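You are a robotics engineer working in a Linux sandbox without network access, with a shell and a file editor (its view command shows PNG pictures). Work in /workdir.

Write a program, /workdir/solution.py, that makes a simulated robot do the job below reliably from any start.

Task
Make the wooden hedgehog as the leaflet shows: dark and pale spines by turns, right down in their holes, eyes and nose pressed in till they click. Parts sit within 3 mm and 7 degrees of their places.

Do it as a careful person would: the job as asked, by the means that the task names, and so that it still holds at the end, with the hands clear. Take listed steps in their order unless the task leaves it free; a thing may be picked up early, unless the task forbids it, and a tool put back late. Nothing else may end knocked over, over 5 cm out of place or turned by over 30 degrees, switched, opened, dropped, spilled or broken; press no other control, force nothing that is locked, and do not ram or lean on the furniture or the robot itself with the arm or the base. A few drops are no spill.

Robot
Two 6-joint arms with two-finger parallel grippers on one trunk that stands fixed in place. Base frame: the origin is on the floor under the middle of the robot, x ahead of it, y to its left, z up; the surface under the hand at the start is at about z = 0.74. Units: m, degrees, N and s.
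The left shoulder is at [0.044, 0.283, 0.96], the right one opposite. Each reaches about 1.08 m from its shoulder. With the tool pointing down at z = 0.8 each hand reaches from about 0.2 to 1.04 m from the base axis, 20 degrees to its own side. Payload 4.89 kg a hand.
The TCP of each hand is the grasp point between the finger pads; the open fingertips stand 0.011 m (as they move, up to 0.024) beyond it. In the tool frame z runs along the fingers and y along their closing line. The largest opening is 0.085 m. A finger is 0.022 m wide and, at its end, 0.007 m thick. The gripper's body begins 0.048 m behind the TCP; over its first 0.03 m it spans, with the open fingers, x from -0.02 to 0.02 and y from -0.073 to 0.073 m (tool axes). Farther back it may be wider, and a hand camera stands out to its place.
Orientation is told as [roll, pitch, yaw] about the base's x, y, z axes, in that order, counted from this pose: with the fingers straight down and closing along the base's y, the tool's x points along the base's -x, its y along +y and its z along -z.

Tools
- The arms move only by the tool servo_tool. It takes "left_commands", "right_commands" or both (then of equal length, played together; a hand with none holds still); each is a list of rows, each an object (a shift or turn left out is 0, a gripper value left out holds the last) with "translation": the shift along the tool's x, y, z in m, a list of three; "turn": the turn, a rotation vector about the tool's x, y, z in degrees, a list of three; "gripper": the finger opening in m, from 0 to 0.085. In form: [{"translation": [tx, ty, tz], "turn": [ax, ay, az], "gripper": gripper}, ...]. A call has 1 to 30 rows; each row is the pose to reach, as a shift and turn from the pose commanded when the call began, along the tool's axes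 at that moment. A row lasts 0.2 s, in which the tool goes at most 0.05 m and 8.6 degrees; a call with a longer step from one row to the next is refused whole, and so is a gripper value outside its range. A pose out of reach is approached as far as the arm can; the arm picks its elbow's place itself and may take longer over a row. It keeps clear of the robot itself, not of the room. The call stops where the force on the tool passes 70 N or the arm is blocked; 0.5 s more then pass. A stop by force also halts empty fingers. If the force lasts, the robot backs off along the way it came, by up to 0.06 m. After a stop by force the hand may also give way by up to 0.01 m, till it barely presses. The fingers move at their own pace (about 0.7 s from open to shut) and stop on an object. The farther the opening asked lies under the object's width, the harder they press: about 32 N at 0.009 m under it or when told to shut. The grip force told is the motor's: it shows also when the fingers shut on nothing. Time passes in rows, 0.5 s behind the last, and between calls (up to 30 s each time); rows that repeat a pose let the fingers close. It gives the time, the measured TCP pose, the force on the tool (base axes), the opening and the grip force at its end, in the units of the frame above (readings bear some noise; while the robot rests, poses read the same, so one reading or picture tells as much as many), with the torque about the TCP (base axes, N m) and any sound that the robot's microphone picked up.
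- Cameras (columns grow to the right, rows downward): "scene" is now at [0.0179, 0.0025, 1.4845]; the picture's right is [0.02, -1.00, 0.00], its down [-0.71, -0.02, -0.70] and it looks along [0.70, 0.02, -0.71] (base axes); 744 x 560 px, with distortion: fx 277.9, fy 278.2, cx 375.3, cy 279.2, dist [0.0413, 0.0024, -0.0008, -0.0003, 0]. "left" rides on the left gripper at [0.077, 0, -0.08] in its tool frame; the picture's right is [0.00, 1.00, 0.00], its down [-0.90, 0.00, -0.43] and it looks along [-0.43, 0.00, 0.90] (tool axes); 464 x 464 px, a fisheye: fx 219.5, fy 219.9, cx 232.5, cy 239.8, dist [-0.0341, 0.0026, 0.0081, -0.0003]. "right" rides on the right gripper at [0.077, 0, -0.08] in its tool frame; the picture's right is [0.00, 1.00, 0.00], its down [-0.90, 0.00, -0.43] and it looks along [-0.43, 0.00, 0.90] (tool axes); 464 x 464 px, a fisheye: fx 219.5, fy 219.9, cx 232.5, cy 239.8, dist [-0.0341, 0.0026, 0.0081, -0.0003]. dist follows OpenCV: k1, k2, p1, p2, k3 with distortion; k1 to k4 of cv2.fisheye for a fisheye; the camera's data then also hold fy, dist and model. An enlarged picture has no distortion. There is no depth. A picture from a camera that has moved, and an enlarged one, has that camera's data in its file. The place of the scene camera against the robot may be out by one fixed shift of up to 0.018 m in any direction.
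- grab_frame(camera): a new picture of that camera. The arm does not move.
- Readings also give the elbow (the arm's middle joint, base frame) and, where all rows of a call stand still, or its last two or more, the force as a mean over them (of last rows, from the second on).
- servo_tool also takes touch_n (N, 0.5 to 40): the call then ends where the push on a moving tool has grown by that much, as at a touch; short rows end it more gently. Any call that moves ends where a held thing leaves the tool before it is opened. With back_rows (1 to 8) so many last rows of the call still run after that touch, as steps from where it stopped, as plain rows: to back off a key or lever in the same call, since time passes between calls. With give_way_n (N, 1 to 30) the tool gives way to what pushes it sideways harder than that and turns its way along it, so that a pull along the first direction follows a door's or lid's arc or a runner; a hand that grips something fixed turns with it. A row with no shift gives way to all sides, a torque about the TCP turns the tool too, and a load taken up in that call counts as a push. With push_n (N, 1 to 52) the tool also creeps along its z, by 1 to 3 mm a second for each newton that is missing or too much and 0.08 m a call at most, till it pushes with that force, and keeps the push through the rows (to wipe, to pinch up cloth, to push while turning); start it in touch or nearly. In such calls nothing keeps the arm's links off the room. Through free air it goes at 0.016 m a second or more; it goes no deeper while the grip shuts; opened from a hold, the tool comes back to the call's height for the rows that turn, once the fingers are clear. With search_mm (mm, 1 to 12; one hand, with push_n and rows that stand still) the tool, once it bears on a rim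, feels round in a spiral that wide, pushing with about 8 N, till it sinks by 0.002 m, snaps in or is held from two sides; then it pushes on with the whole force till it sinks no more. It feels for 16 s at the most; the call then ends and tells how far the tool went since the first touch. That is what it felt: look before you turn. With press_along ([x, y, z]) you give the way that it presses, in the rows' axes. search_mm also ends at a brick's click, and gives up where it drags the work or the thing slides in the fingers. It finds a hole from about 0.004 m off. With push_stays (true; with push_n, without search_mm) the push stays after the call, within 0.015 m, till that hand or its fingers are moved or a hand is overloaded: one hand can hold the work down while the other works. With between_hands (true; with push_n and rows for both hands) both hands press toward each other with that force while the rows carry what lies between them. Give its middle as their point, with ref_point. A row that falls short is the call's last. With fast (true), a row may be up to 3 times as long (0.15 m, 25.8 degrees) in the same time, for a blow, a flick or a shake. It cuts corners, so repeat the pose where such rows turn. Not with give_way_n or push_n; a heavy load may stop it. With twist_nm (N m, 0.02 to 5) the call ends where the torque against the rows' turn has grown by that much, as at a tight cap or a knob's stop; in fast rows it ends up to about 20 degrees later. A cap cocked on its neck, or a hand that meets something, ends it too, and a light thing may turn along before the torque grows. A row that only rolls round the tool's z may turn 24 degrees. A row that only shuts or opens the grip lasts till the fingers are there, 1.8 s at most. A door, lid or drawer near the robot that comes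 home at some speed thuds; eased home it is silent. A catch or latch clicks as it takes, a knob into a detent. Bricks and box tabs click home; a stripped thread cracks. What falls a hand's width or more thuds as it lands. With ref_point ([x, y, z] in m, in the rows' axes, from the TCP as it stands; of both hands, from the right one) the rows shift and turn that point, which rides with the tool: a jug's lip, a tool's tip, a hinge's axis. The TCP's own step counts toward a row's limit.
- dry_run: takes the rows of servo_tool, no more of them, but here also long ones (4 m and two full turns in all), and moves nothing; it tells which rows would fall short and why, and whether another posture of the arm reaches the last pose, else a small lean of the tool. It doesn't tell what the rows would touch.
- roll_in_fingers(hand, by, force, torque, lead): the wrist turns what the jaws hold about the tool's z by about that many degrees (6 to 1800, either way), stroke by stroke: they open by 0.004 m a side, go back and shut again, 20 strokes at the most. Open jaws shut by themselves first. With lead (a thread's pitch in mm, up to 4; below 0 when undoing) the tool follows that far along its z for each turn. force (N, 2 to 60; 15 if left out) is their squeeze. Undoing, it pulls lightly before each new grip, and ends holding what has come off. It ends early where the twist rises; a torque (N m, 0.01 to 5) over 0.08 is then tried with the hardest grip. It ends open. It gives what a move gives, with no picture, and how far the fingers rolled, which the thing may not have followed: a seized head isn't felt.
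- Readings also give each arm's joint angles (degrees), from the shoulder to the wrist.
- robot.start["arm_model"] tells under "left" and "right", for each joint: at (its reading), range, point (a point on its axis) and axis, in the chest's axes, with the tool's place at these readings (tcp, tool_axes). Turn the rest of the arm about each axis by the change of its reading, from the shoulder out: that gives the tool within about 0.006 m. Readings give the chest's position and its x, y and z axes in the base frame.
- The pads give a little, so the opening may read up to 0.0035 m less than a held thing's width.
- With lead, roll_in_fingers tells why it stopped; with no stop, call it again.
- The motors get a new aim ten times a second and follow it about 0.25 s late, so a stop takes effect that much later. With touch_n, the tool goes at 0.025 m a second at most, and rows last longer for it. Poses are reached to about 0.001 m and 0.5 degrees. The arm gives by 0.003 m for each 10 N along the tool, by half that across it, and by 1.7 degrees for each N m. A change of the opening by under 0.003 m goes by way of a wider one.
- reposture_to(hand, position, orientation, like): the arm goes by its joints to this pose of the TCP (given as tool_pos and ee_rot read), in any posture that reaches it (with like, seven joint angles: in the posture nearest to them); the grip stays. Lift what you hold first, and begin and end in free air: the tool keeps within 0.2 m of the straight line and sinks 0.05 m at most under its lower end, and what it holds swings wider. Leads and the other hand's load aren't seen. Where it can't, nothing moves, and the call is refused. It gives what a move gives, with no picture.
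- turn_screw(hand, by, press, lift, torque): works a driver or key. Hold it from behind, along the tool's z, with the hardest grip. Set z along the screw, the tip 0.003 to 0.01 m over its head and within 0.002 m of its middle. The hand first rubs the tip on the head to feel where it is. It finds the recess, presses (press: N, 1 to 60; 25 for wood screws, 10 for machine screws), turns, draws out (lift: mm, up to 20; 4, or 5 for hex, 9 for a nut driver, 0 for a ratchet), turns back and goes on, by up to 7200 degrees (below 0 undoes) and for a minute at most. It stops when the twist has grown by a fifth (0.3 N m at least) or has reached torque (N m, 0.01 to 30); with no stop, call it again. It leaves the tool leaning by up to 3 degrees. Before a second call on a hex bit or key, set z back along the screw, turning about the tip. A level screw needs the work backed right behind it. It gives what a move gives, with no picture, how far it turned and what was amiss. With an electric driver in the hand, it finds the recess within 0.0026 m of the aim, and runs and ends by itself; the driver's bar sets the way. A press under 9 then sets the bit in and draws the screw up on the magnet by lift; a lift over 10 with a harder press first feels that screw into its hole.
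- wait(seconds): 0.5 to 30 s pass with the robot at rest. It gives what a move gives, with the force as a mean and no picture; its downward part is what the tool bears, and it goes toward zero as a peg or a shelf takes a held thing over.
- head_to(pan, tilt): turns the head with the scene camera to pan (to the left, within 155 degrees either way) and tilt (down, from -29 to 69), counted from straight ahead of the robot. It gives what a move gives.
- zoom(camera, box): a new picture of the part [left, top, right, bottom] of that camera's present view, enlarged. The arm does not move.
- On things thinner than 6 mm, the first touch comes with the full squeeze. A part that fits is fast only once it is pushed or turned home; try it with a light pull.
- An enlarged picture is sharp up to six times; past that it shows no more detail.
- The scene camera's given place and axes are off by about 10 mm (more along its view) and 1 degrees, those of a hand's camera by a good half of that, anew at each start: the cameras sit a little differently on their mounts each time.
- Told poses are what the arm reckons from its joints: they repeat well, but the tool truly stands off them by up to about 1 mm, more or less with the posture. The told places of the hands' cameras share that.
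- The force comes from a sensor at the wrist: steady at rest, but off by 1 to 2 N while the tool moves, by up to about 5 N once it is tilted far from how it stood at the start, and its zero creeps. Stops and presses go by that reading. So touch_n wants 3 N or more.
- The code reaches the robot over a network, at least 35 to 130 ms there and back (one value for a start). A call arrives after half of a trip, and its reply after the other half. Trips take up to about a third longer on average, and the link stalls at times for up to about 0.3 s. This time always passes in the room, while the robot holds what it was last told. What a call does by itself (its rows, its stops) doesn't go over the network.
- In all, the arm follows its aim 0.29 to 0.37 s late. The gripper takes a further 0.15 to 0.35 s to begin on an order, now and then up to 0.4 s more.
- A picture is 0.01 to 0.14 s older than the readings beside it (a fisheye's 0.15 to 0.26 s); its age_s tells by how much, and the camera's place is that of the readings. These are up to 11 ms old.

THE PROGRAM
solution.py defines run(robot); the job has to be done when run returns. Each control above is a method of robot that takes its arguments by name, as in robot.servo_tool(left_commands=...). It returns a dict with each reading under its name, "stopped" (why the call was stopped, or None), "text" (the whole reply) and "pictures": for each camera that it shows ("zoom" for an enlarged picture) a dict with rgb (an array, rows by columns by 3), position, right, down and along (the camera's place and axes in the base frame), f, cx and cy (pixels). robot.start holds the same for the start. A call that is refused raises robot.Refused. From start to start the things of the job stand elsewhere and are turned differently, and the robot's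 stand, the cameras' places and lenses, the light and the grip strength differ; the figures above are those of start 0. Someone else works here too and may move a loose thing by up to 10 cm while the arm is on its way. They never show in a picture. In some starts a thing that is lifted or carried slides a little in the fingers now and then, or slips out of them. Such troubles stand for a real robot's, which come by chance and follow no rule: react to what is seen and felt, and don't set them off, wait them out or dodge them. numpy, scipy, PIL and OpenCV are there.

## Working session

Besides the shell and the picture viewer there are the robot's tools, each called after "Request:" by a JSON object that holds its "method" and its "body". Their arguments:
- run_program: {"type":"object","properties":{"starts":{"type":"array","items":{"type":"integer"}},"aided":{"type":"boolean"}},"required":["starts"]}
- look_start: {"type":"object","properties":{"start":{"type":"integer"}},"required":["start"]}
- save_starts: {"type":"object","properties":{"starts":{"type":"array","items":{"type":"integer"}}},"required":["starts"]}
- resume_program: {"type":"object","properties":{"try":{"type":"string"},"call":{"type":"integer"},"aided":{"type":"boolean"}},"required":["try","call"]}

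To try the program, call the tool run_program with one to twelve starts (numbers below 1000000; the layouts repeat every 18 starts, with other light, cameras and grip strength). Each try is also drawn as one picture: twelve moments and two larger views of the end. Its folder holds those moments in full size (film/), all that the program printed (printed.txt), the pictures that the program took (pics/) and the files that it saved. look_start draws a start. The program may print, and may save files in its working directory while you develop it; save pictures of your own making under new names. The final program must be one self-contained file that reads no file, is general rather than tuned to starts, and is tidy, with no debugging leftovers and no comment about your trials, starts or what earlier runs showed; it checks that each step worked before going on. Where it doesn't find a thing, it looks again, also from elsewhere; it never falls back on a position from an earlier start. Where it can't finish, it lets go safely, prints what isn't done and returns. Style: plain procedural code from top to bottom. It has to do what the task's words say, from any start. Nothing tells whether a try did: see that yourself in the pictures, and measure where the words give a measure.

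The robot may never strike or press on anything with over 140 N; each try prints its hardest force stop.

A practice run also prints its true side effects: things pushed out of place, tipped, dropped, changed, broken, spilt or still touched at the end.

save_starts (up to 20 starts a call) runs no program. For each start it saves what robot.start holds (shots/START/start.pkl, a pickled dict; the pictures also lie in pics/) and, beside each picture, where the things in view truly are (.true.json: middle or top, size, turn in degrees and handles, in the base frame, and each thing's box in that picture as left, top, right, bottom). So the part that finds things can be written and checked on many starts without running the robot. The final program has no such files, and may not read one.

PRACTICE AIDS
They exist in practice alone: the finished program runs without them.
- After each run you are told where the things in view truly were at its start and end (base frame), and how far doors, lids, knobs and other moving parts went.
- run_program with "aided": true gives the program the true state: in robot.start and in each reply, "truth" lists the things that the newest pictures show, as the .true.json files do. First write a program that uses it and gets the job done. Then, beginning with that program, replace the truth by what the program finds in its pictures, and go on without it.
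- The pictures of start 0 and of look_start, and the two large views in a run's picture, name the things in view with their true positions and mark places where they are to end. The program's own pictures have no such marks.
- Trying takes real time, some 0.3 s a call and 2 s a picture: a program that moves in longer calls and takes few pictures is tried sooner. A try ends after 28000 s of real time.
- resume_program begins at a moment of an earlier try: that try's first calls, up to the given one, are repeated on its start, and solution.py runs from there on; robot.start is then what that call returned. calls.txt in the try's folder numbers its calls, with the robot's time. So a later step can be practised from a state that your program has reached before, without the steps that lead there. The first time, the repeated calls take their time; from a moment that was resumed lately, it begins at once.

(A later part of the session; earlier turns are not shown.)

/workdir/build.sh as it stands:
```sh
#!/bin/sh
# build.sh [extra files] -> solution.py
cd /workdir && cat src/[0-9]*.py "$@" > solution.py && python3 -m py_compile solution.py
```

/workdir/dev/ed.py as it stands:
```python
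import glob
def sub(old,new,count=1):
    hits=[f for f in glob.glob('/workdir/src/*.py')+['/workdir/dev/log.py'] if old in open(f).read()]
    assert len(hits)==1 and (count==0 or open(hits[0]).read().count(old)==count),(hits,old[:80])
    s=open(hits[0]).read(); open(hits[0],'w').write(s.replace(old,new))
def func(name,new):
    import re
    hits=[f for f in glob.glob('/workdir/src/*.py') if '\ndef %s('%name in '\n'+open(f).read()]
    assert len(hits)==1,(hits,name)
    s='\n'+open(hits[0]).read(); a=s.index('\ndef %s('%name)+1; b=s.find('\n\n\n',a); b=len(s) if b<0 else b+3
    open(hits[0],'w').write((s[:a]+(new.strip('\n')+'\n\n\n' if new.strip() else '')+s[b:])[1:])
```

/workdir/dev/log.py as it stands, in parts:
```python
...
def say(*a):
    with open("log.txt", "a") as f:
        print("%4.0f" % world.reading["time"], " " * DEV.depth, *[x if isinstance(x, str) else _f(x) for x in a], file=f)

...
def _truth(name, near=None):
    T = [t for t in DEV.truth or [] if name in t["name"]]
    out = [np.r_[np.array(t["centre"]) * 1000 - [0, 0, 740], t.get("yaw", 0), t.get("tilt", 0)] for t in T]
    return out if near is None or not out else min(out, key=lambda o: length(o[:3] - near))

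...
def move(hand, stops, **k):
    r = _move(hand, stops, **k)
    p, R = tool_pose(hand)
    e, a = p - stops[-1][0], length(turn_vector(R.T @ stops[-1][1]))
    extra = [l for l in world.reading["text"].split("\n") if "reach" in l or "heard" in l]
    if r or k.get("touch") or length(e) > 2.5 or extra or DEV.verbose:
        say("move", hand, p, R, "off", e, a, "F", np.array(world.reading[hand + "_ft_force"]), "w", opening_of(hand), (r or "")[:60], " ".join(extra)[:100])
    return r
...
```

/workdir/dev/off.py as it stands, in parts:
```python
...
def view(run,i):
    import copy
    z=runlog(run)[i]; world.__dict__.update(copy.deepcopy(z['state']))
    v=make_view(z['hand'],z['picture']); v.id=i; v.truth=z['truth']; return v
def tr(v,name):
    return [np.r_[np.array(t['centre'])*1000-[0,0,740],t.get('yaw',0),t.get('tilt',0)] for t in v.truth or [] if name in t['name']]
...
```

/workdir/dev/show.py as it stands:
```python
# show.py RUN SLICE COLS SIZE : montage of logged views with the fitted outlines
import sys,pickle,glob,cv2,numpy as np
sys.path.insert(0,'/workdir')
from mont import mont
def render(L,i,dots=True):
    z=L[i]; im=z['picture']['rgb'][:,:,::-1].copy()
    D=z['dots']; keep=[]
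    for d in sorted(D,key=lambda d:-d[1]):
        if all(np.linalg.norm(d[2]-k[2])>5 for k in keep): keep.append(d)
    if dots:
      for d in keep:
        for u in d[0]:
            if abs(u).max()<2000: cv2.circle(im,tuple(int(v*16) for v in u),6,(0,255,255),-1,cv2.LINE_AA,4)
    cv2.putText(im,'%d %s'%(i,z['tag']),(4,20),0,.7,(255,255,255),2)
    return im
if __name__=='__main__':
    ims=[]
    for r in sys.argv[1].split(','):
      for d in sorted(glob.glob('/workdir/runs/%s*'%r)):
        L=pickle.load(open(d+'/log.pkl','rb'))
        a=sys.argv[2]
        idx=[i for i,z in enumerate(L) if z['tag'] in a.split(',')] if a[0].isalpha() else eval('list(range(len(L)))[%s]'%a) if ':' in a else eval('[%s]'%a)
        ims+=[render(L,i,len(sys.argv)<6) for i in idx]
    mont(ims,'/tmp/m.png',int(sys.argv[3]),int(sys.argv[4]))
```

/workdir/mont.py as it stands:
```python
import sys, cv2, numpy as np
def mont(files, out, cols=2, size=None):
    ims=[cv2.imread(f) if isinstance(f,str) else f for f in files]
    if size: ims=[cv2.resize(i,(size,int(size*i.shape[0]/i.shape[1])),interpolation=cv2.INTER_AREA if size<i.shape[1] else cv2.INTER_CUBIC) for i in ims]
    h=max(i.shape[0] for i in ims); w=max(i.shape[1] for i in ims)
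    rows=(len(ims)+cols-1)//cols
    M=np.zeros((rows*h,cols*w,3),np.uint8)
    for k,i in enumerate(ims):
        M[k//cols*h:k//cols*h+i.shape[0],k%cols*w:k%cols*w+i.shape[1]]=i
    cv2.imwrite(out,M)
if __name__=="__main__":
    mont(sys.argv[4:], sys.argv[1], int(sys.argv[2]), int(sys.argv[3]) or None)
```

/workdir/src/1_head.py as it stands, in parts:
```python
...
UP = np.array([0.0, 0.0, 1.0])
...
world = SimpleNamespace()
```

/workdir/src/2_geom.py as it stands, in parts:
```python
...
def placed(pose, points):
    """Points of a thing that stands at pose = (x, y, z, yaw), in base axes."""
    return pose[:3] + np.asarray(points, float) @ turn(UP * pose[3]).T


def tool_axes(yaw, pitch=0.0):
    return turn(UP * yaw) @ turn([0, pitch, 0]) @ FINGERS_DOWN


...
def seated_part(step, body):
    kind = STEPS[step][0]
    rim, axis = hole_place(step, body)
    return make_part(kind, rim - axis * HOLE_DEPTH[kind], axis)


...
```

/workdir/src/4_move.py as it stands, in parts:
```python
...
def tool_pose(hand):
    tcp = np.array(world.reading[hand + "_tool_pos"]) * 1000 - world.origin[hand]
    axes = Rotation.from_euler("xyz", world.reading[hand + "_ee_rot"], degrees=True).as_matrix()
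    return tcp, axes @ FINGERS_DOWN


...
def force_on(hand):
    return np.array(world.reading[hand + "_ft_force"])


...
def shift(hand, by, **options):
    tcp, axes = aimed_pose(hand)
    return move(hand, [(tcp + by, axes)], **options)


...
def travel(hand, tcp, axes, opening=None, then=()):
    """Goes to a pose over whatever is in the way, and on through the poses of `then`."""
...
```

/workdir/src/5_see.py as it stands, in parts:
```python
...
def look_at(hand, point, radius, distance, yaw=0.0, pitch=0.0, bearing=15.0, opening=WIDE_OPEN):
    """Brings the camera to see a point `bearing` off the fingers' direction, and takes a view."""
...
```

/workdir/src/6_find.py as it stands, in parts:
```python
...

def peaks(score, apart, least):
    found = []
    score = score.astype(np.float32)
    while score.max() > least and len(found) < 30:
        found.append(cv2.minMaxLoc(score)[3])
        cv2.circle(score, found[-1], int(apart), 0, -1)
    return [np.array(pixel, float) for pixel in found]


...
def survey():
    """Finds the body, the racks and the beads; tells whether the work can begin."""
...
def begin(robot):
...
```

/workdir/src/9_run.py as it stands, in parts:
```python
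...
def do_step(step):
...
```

View /tmp/m.png

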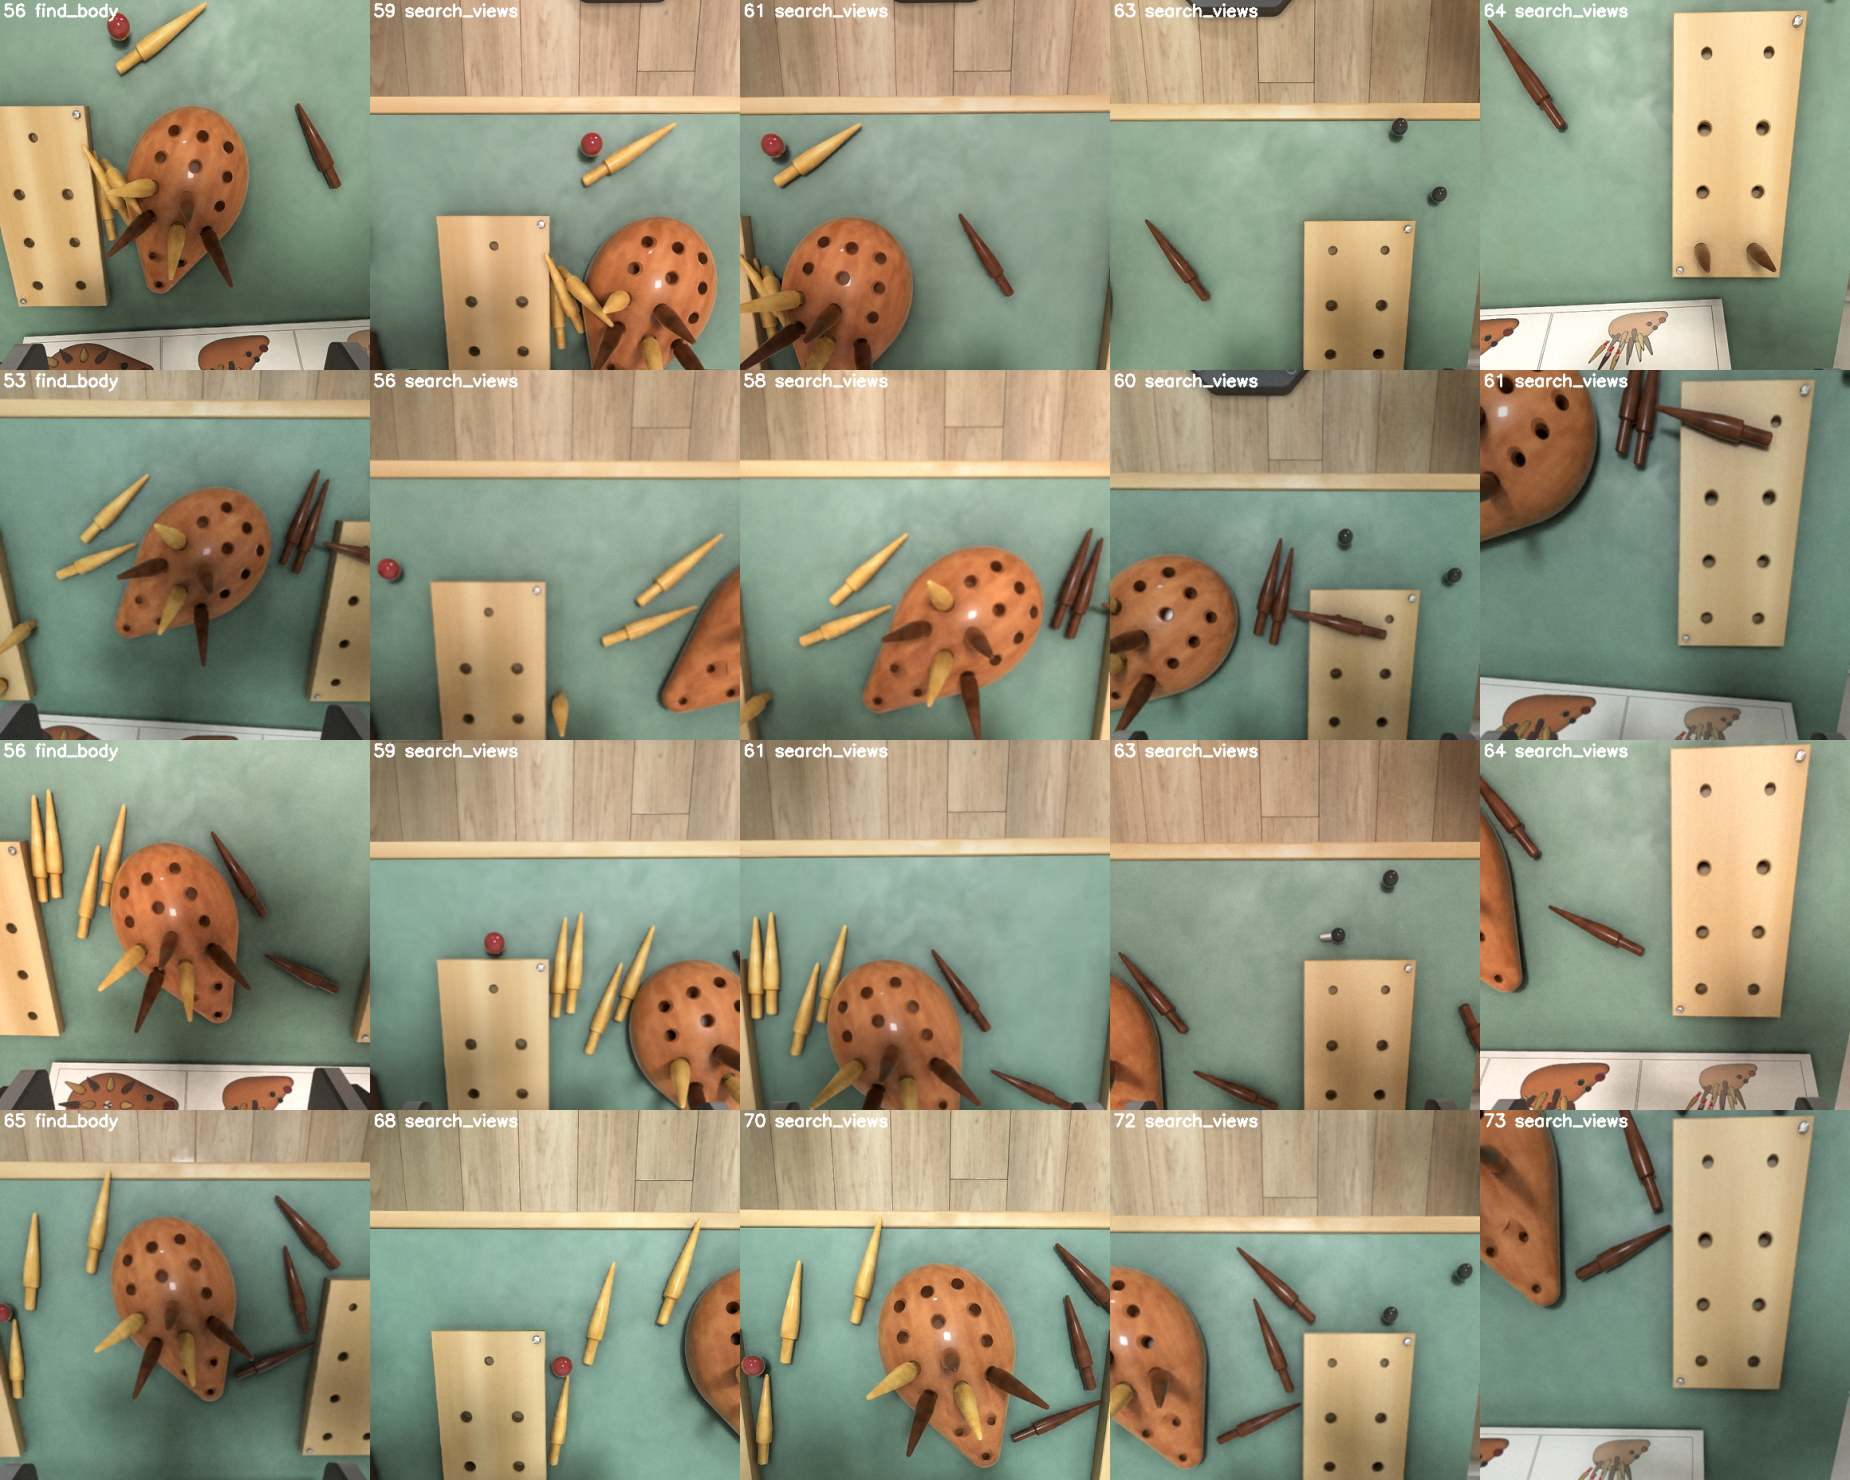

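```bash
cd /workdir && python3 - <<'E'
exec(open('/workdir/dev/ed.py').read())
sub('''def peaks(score''','''def spine_colour(view, kind):
    """From 0 to 1, how much each pixel looks like that wood."""
    red, green, blue = np.log(view.rgb + 8).transpose(2, 0, 1)
    mat = abs(view.warmth) < max(0.08, np.percentile(abs(view.warmth), 2))
    if kind == "pale":
        yellow = green - blue - np.median((green - blue)[mat]) - 0.55 * view.warmth
        return np.clip([(yellow - 0.06) / 0.08, (view.warmth - 0.15) / 0.1], 0, 1).prod(0)
    return np.clip([(np.median(green[mat]) - green - 0.4) / 0.35, (view.warmth - 0.3) / 0.15], 0, 1).prod(0)


def peaks(score''')
E
cat > /tmp/a.py <<'E'
exec(open('/workdir/dev/off.py').read())
ims=[]
for run,ids in (('016_start0',(59,61,64)),('016_start14',(56,57,61)),('016_start17',(59,61,56)),('016_start7',(68,70,73)),('011_start4',(14,104,7))):
  for i in ids:
    v=view(run,i)
    ims.append(np.clip(np.dstack([v.rgb[...,2]*.6,spine_colour(v,'pale')*255,spine_colour(v,'dark')*255]),0,255).astype(np.uint8))
print([t[3:] for t in tr(view('016_start17',56),'maple')])
mont(ims,'/tmp/m.png',5,280)
E
python3 /tmp/a.py
```

```text
[array([-44.,  17.]), array([-89.,  14.]), array([72., 90.]), array([-96.,  90.]), array([-96.,  90.]), array([-108.,   90.])]
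```

View /tmp/m.png

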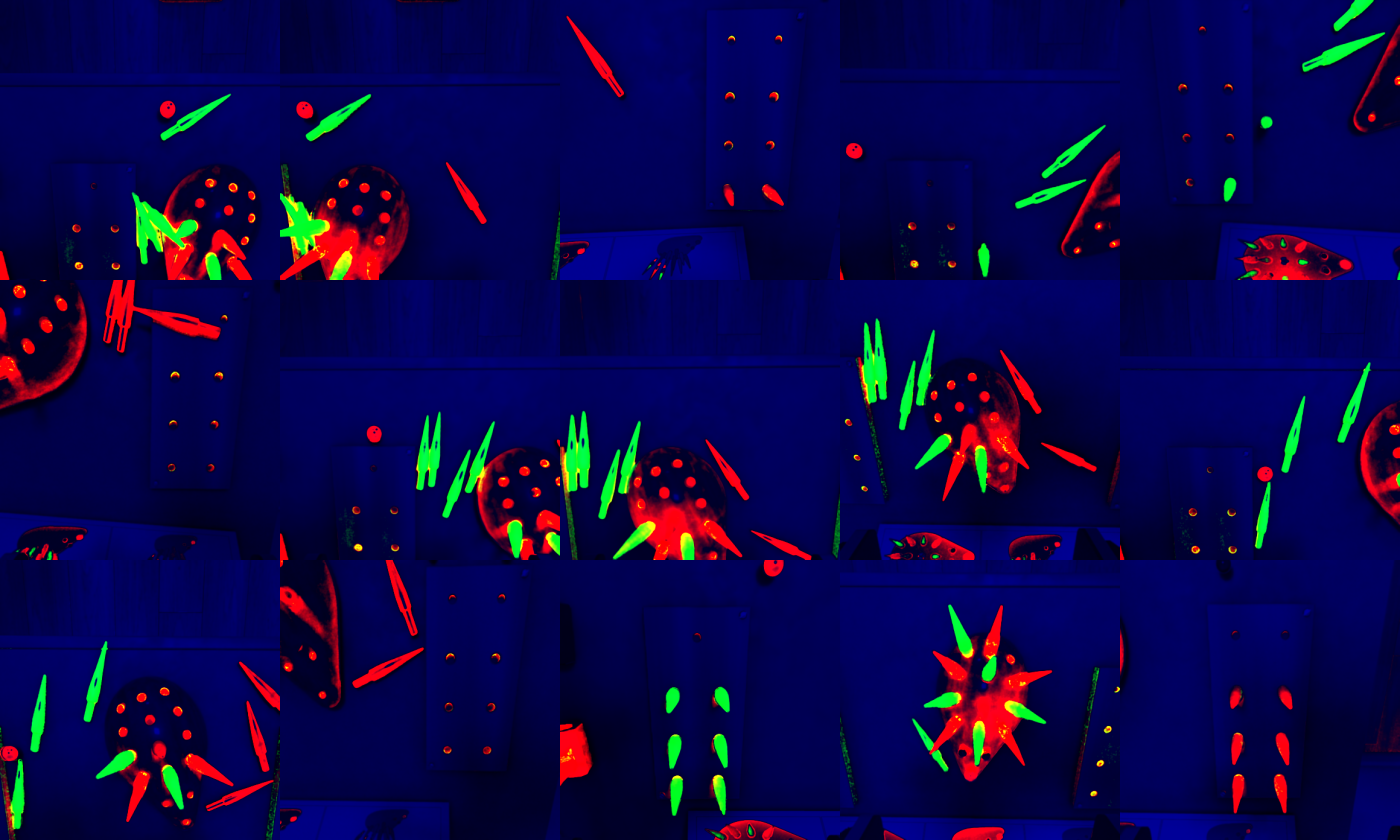

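```bash
cd /workdir && cat > /tmp/r1.py <<'E'


_let_go = let_go
def let_go(hand, out):
    for k in range(4):
        shift(hand, -out * 4, step=1, touch=35)
        say("HARD", tool_pose(hand)[0] @ out, force_on(hand))
    _let_go(hand, out)


def run(robot):
    begin(robot)
    if not survey():
        return
    for step in (6, 3):
        do_step(step)
    seat = seated_part(6, world.body)
    tip = seat.foot + seat.axis * 76.5
    travel("left", tip + UP * 50, tool_axes(0), opening=0)
    for d in (3, 8, 14, 20):
        move("left", [(tip + UP * (24 - d), tool_axes(0))], step=1, touch=38)
    shift("left", UP * 60)
    look_at("left", placed(world.body, [5, 0, 60]), 60, 220, 0, -35, 20)
    say(*_truth("walnut"), *_truth("maple"))
    for y in (70, -50):
        look_at("left", np.array([930., y, 70]), 120, 330, 0, -35, 10)
E
./build.sh /tmp/r1.py dev/log.py
```

```text
(no output)
```

Request:
{"method": "run_program", "body": {"starts": [14], "aided": true}}

```text
start 14: the program ran to its end; ended at 205 s after 110 calls; force stops 0; side effects: none; picture: runs/017_start14/film.png
truly, at the start (base frame, m): hedgehog body middle [0.718, 0.004, 0.77], turned 132.0 degrees; walnut spine middle [0.74, 0.195, 0.782], turned -90.0 degrees; maple spine middle [0.74, -0.175, 0.782], turned -90.0 degrees; walnut spine middle [0.74, 0.155, 0.782], turned -90.0 degrees; maple spine middle [0.74, -0.215, 0.782], turned -90.0 degrees; walnut spine middle [0.782, 0.195, 0.782], turned -90.0 degrees; maple spine middle [0.782, -0.175, 0.782], turned -90.0 degrees; walnut spine middle [0.782, 0.155, 0.782], turned -90.0 degrees; maple spine middle [0.782, -0.215, 0.782], turned -90.0 degrees; walnut spine middle [0.824, 0.195, 0.782], turned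 -90.0 degrees; maple spine middle [0.824, -0.175, 0.782], turned -90.0 degrees; walnut spine middle [0.824, 0.155, 0.782], turned -90.0 degrees; maple spine middle [0.824, -0.215, 0.782], turned -90.0 degrees; glass eye middle [0.663, 0.243, 0.75], turned 83.0 degrees; glass eye middle [0.636, 0.159, 0.75], turned -168.0 degrees; glass nose middle [0.665, -0.266, 0.752], turned 61.0 degrees
truly, at the end (base frame, m): hedgehog body middle [0.718, 0.004, 0.77], turned 132.0 degrees; walnut spine middle [0.704, 0.02, 0.823], turned -64.0 degrees; maple spine middle [0.74, -0.175, 0.782], turned -90.0 degrees; walnut spine middle [0.74, 0.155, 0.782], turned -90.0 degrees; maple spine middle [0.723, -0.002, 0.819], turned -178.0 degrees; walnut spine middle [0.782, 0.195, 0.782], turned -90.0 degrees; maple spine middle [0.782, -0.175, 0.782], turned -90.0 degrees; walnut spine middle [0.782, 0.155, 0.782], turned -90.0 degrees; maple spine middle [0.782, -0.215, 0.782], turned -90.0 degrees; walnut spine middle [0.824, 0.195, 0.782], turned -90.0 degrees; maple spine middle [0.824, -0.175, 0.782], turned -90.0 degrees; walnut spine middle [0.824, 0.155, 0.782], turned -90.0 degrees; maple spine middle [0.824, -0.215, 0.782], turned -90.0 degrees; glass eye middle [0.663, 0.243, 0.75], turned 83.0 degrees; glass eye middle [0.636, 0.159, 0.75], turned -168.0 degrees; glass nose middle [0.665, -0.266, 0.752], turned 61.0 degrees
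END filled 2 views 37 robot 205s real 244s
```

```bash
cd /workdir && sed -n '/>do_step 6/,$p' runs/017_start14/log.txt | grep "HARD\|move\|^ *[0-9]*  \[" | cut -c1-200; python3 dev/show.py 017 -3: 3 620
```

```text
 106    move left [740.1 195.1 54.3] R[0.1 0.1 -50.1] off [0.3 -0.1 0.8] 0.17 F [-0.2 0.5 0.4] w 22.00  
 117    move left [701.5 19.1 105.3] R[1.0 -2.1 -19.8] off [0.3 0.1 -0.0] 0.23 F [0.3 0.1 0.7] w 11.90  
 118    move left [702.2 18.9 95.3] R[1.0 -2.1 -19.8] off [0.7 0.1 2.3] 0.23 F [-0.9 0.9 4.4] w 11.90  
 120    move left [702.5 18.6 95.2] R[1.0 -2.2 -19.8] off [1.0 -0.1 6.2] 0.22 F [-3.2 1.9 12.0] w 11.60  
 120    HARD 83.25 [-3.2 1.9 12.0]
 122    move left [702.8 18.1 93.8] R[1.1 -2.5 -19.7] off [1.2 -0.5 8.8] 0.46 F [-1.5 1.7 15.9] w 11.60  
 122    HARD 81.84 [-1.5 1.7 15.9]
 124    move left [703.3 18.1 89.8] R[1.1 -2.5 -19.7] off [1.6 -0.4 8.8] 0.46 F [-1.5 1.5 16.1] w 11.60  
 124    HARD 77.83 [-1.5 1.5 16.1]
 125    move left [703.5 18.0 86.3] R[1.1 -2.6 -19.7] off [1.8 -0.5 9.3] 0.54 F [-0.4 1.4 16.6] w 11.60  
 125    HARD 74.33 [-0.4 1.4 16.6]
 142    move right [738.7 -216.6 53.3] R[-0.2 0.1 49.9] off [-0.1 -0.2 -0.2] 0.24 F [0.1 0.1 -0.3] w 22.30  
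 155    move right [724.9 -5.0 103.3] R[3.7 11.1 -32.9] off [0.4 -0.4 3.7] 0.20 F [-0.2 -0.8 6.5] w 11.60  
 163    move right [724.5 -4.5 100.4] R[1.7 11.3 -43.2] off [0.0 -0.1 0.3] 0.27 F [-0.2 0.4 1.3] w 11.60  
 165    move right [723.1 -3.1 90.7] R[1.8 11.2 -43.2] off [0.3 -0.7 2.7] 0.27 F [1.0 -0.8 5.2] w 11.60  
 166    move right [723.5 -2.6 90.6] R[1.8 11.1 -43.2] off [1.3 -0.8 6.5] 0.24 F [-1.2 -3.9 12.6] w 11.60  
 166    HARD 189.78 [-1.2 -3.9 12.6]
 168    move right [723.2 -2.4 88.1] R[1.9 11.0 -43.2] off [1.5 -1.2 7.9] 0.35 F [0.7 -3.7 16.4] w 11.60  
 168    HARD 187.26 [0.7 -3.7 16.4]
 170    move right [722.6 -1.9 84.7] R[1.9 11.0 -43.2] off [1.5 -1.3 8.4] 0.35 F [0.8 -3.5 16.7] w 11.60  
 170    HARD 183.78 [0.8 -3.5 16.7]
 172    move right [722.2 -1.3 80.7] R[1.9 11.0 -43.1] off [1.7 -1.4 8.3] 0.36 F [0.5 -3.6 17.0] w 11.60  
 172    HARD 179.72 [0.5 -3.6 17.0]
 190  move left [702.8 19.9 144.4] R[0.0 0.0 0.1] off [0.4 -0.1 1.4] 0.10 F [0.0 0.4 2.9] w 0.00  
 192  move left [703.2 19.5 144.2] R[-0.1 -0.2 0.1] off [0.8 -0.5 6.2] 0.24 F [0.0 0.4 11.7] w 0.00  
 194  move left [704.3 19.6 143.8] R[-0.2 -0.5 0.1] off [1.9 -0.4 11.8] 0.55 F [-0.2 0.2 22.3] w 0.00  
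 196  move left [705.1 19.1 143.6] R[-0.3 -0.8 0.1] off [2.7 -0.9 17.6] 0.86 F [-0.2 0.5 33.4] w 0.00 the arm fell short 
 197  move left [703.0 20.0 185.7] R[-0.0 0.1 0.1] off [-2.1 0.9 -17.9] 0.95 F [0.0 0.1 -0.3] w 0.00 the arm fell short 
 200  [704.0 20.0 83.0 -64.0 2.0] [740.0 155.0 42.0 -90.0 0.0] [782.0 195.0 42.0 -90.0 0.0] [782.0 155.0 42.0 -90.0 0.0] [824.0 195.0 42.0 -90.0 0.0] [824.0 155.0 42.0 -90.0 0.0] [740.0 -175.0 42.0 -9
```

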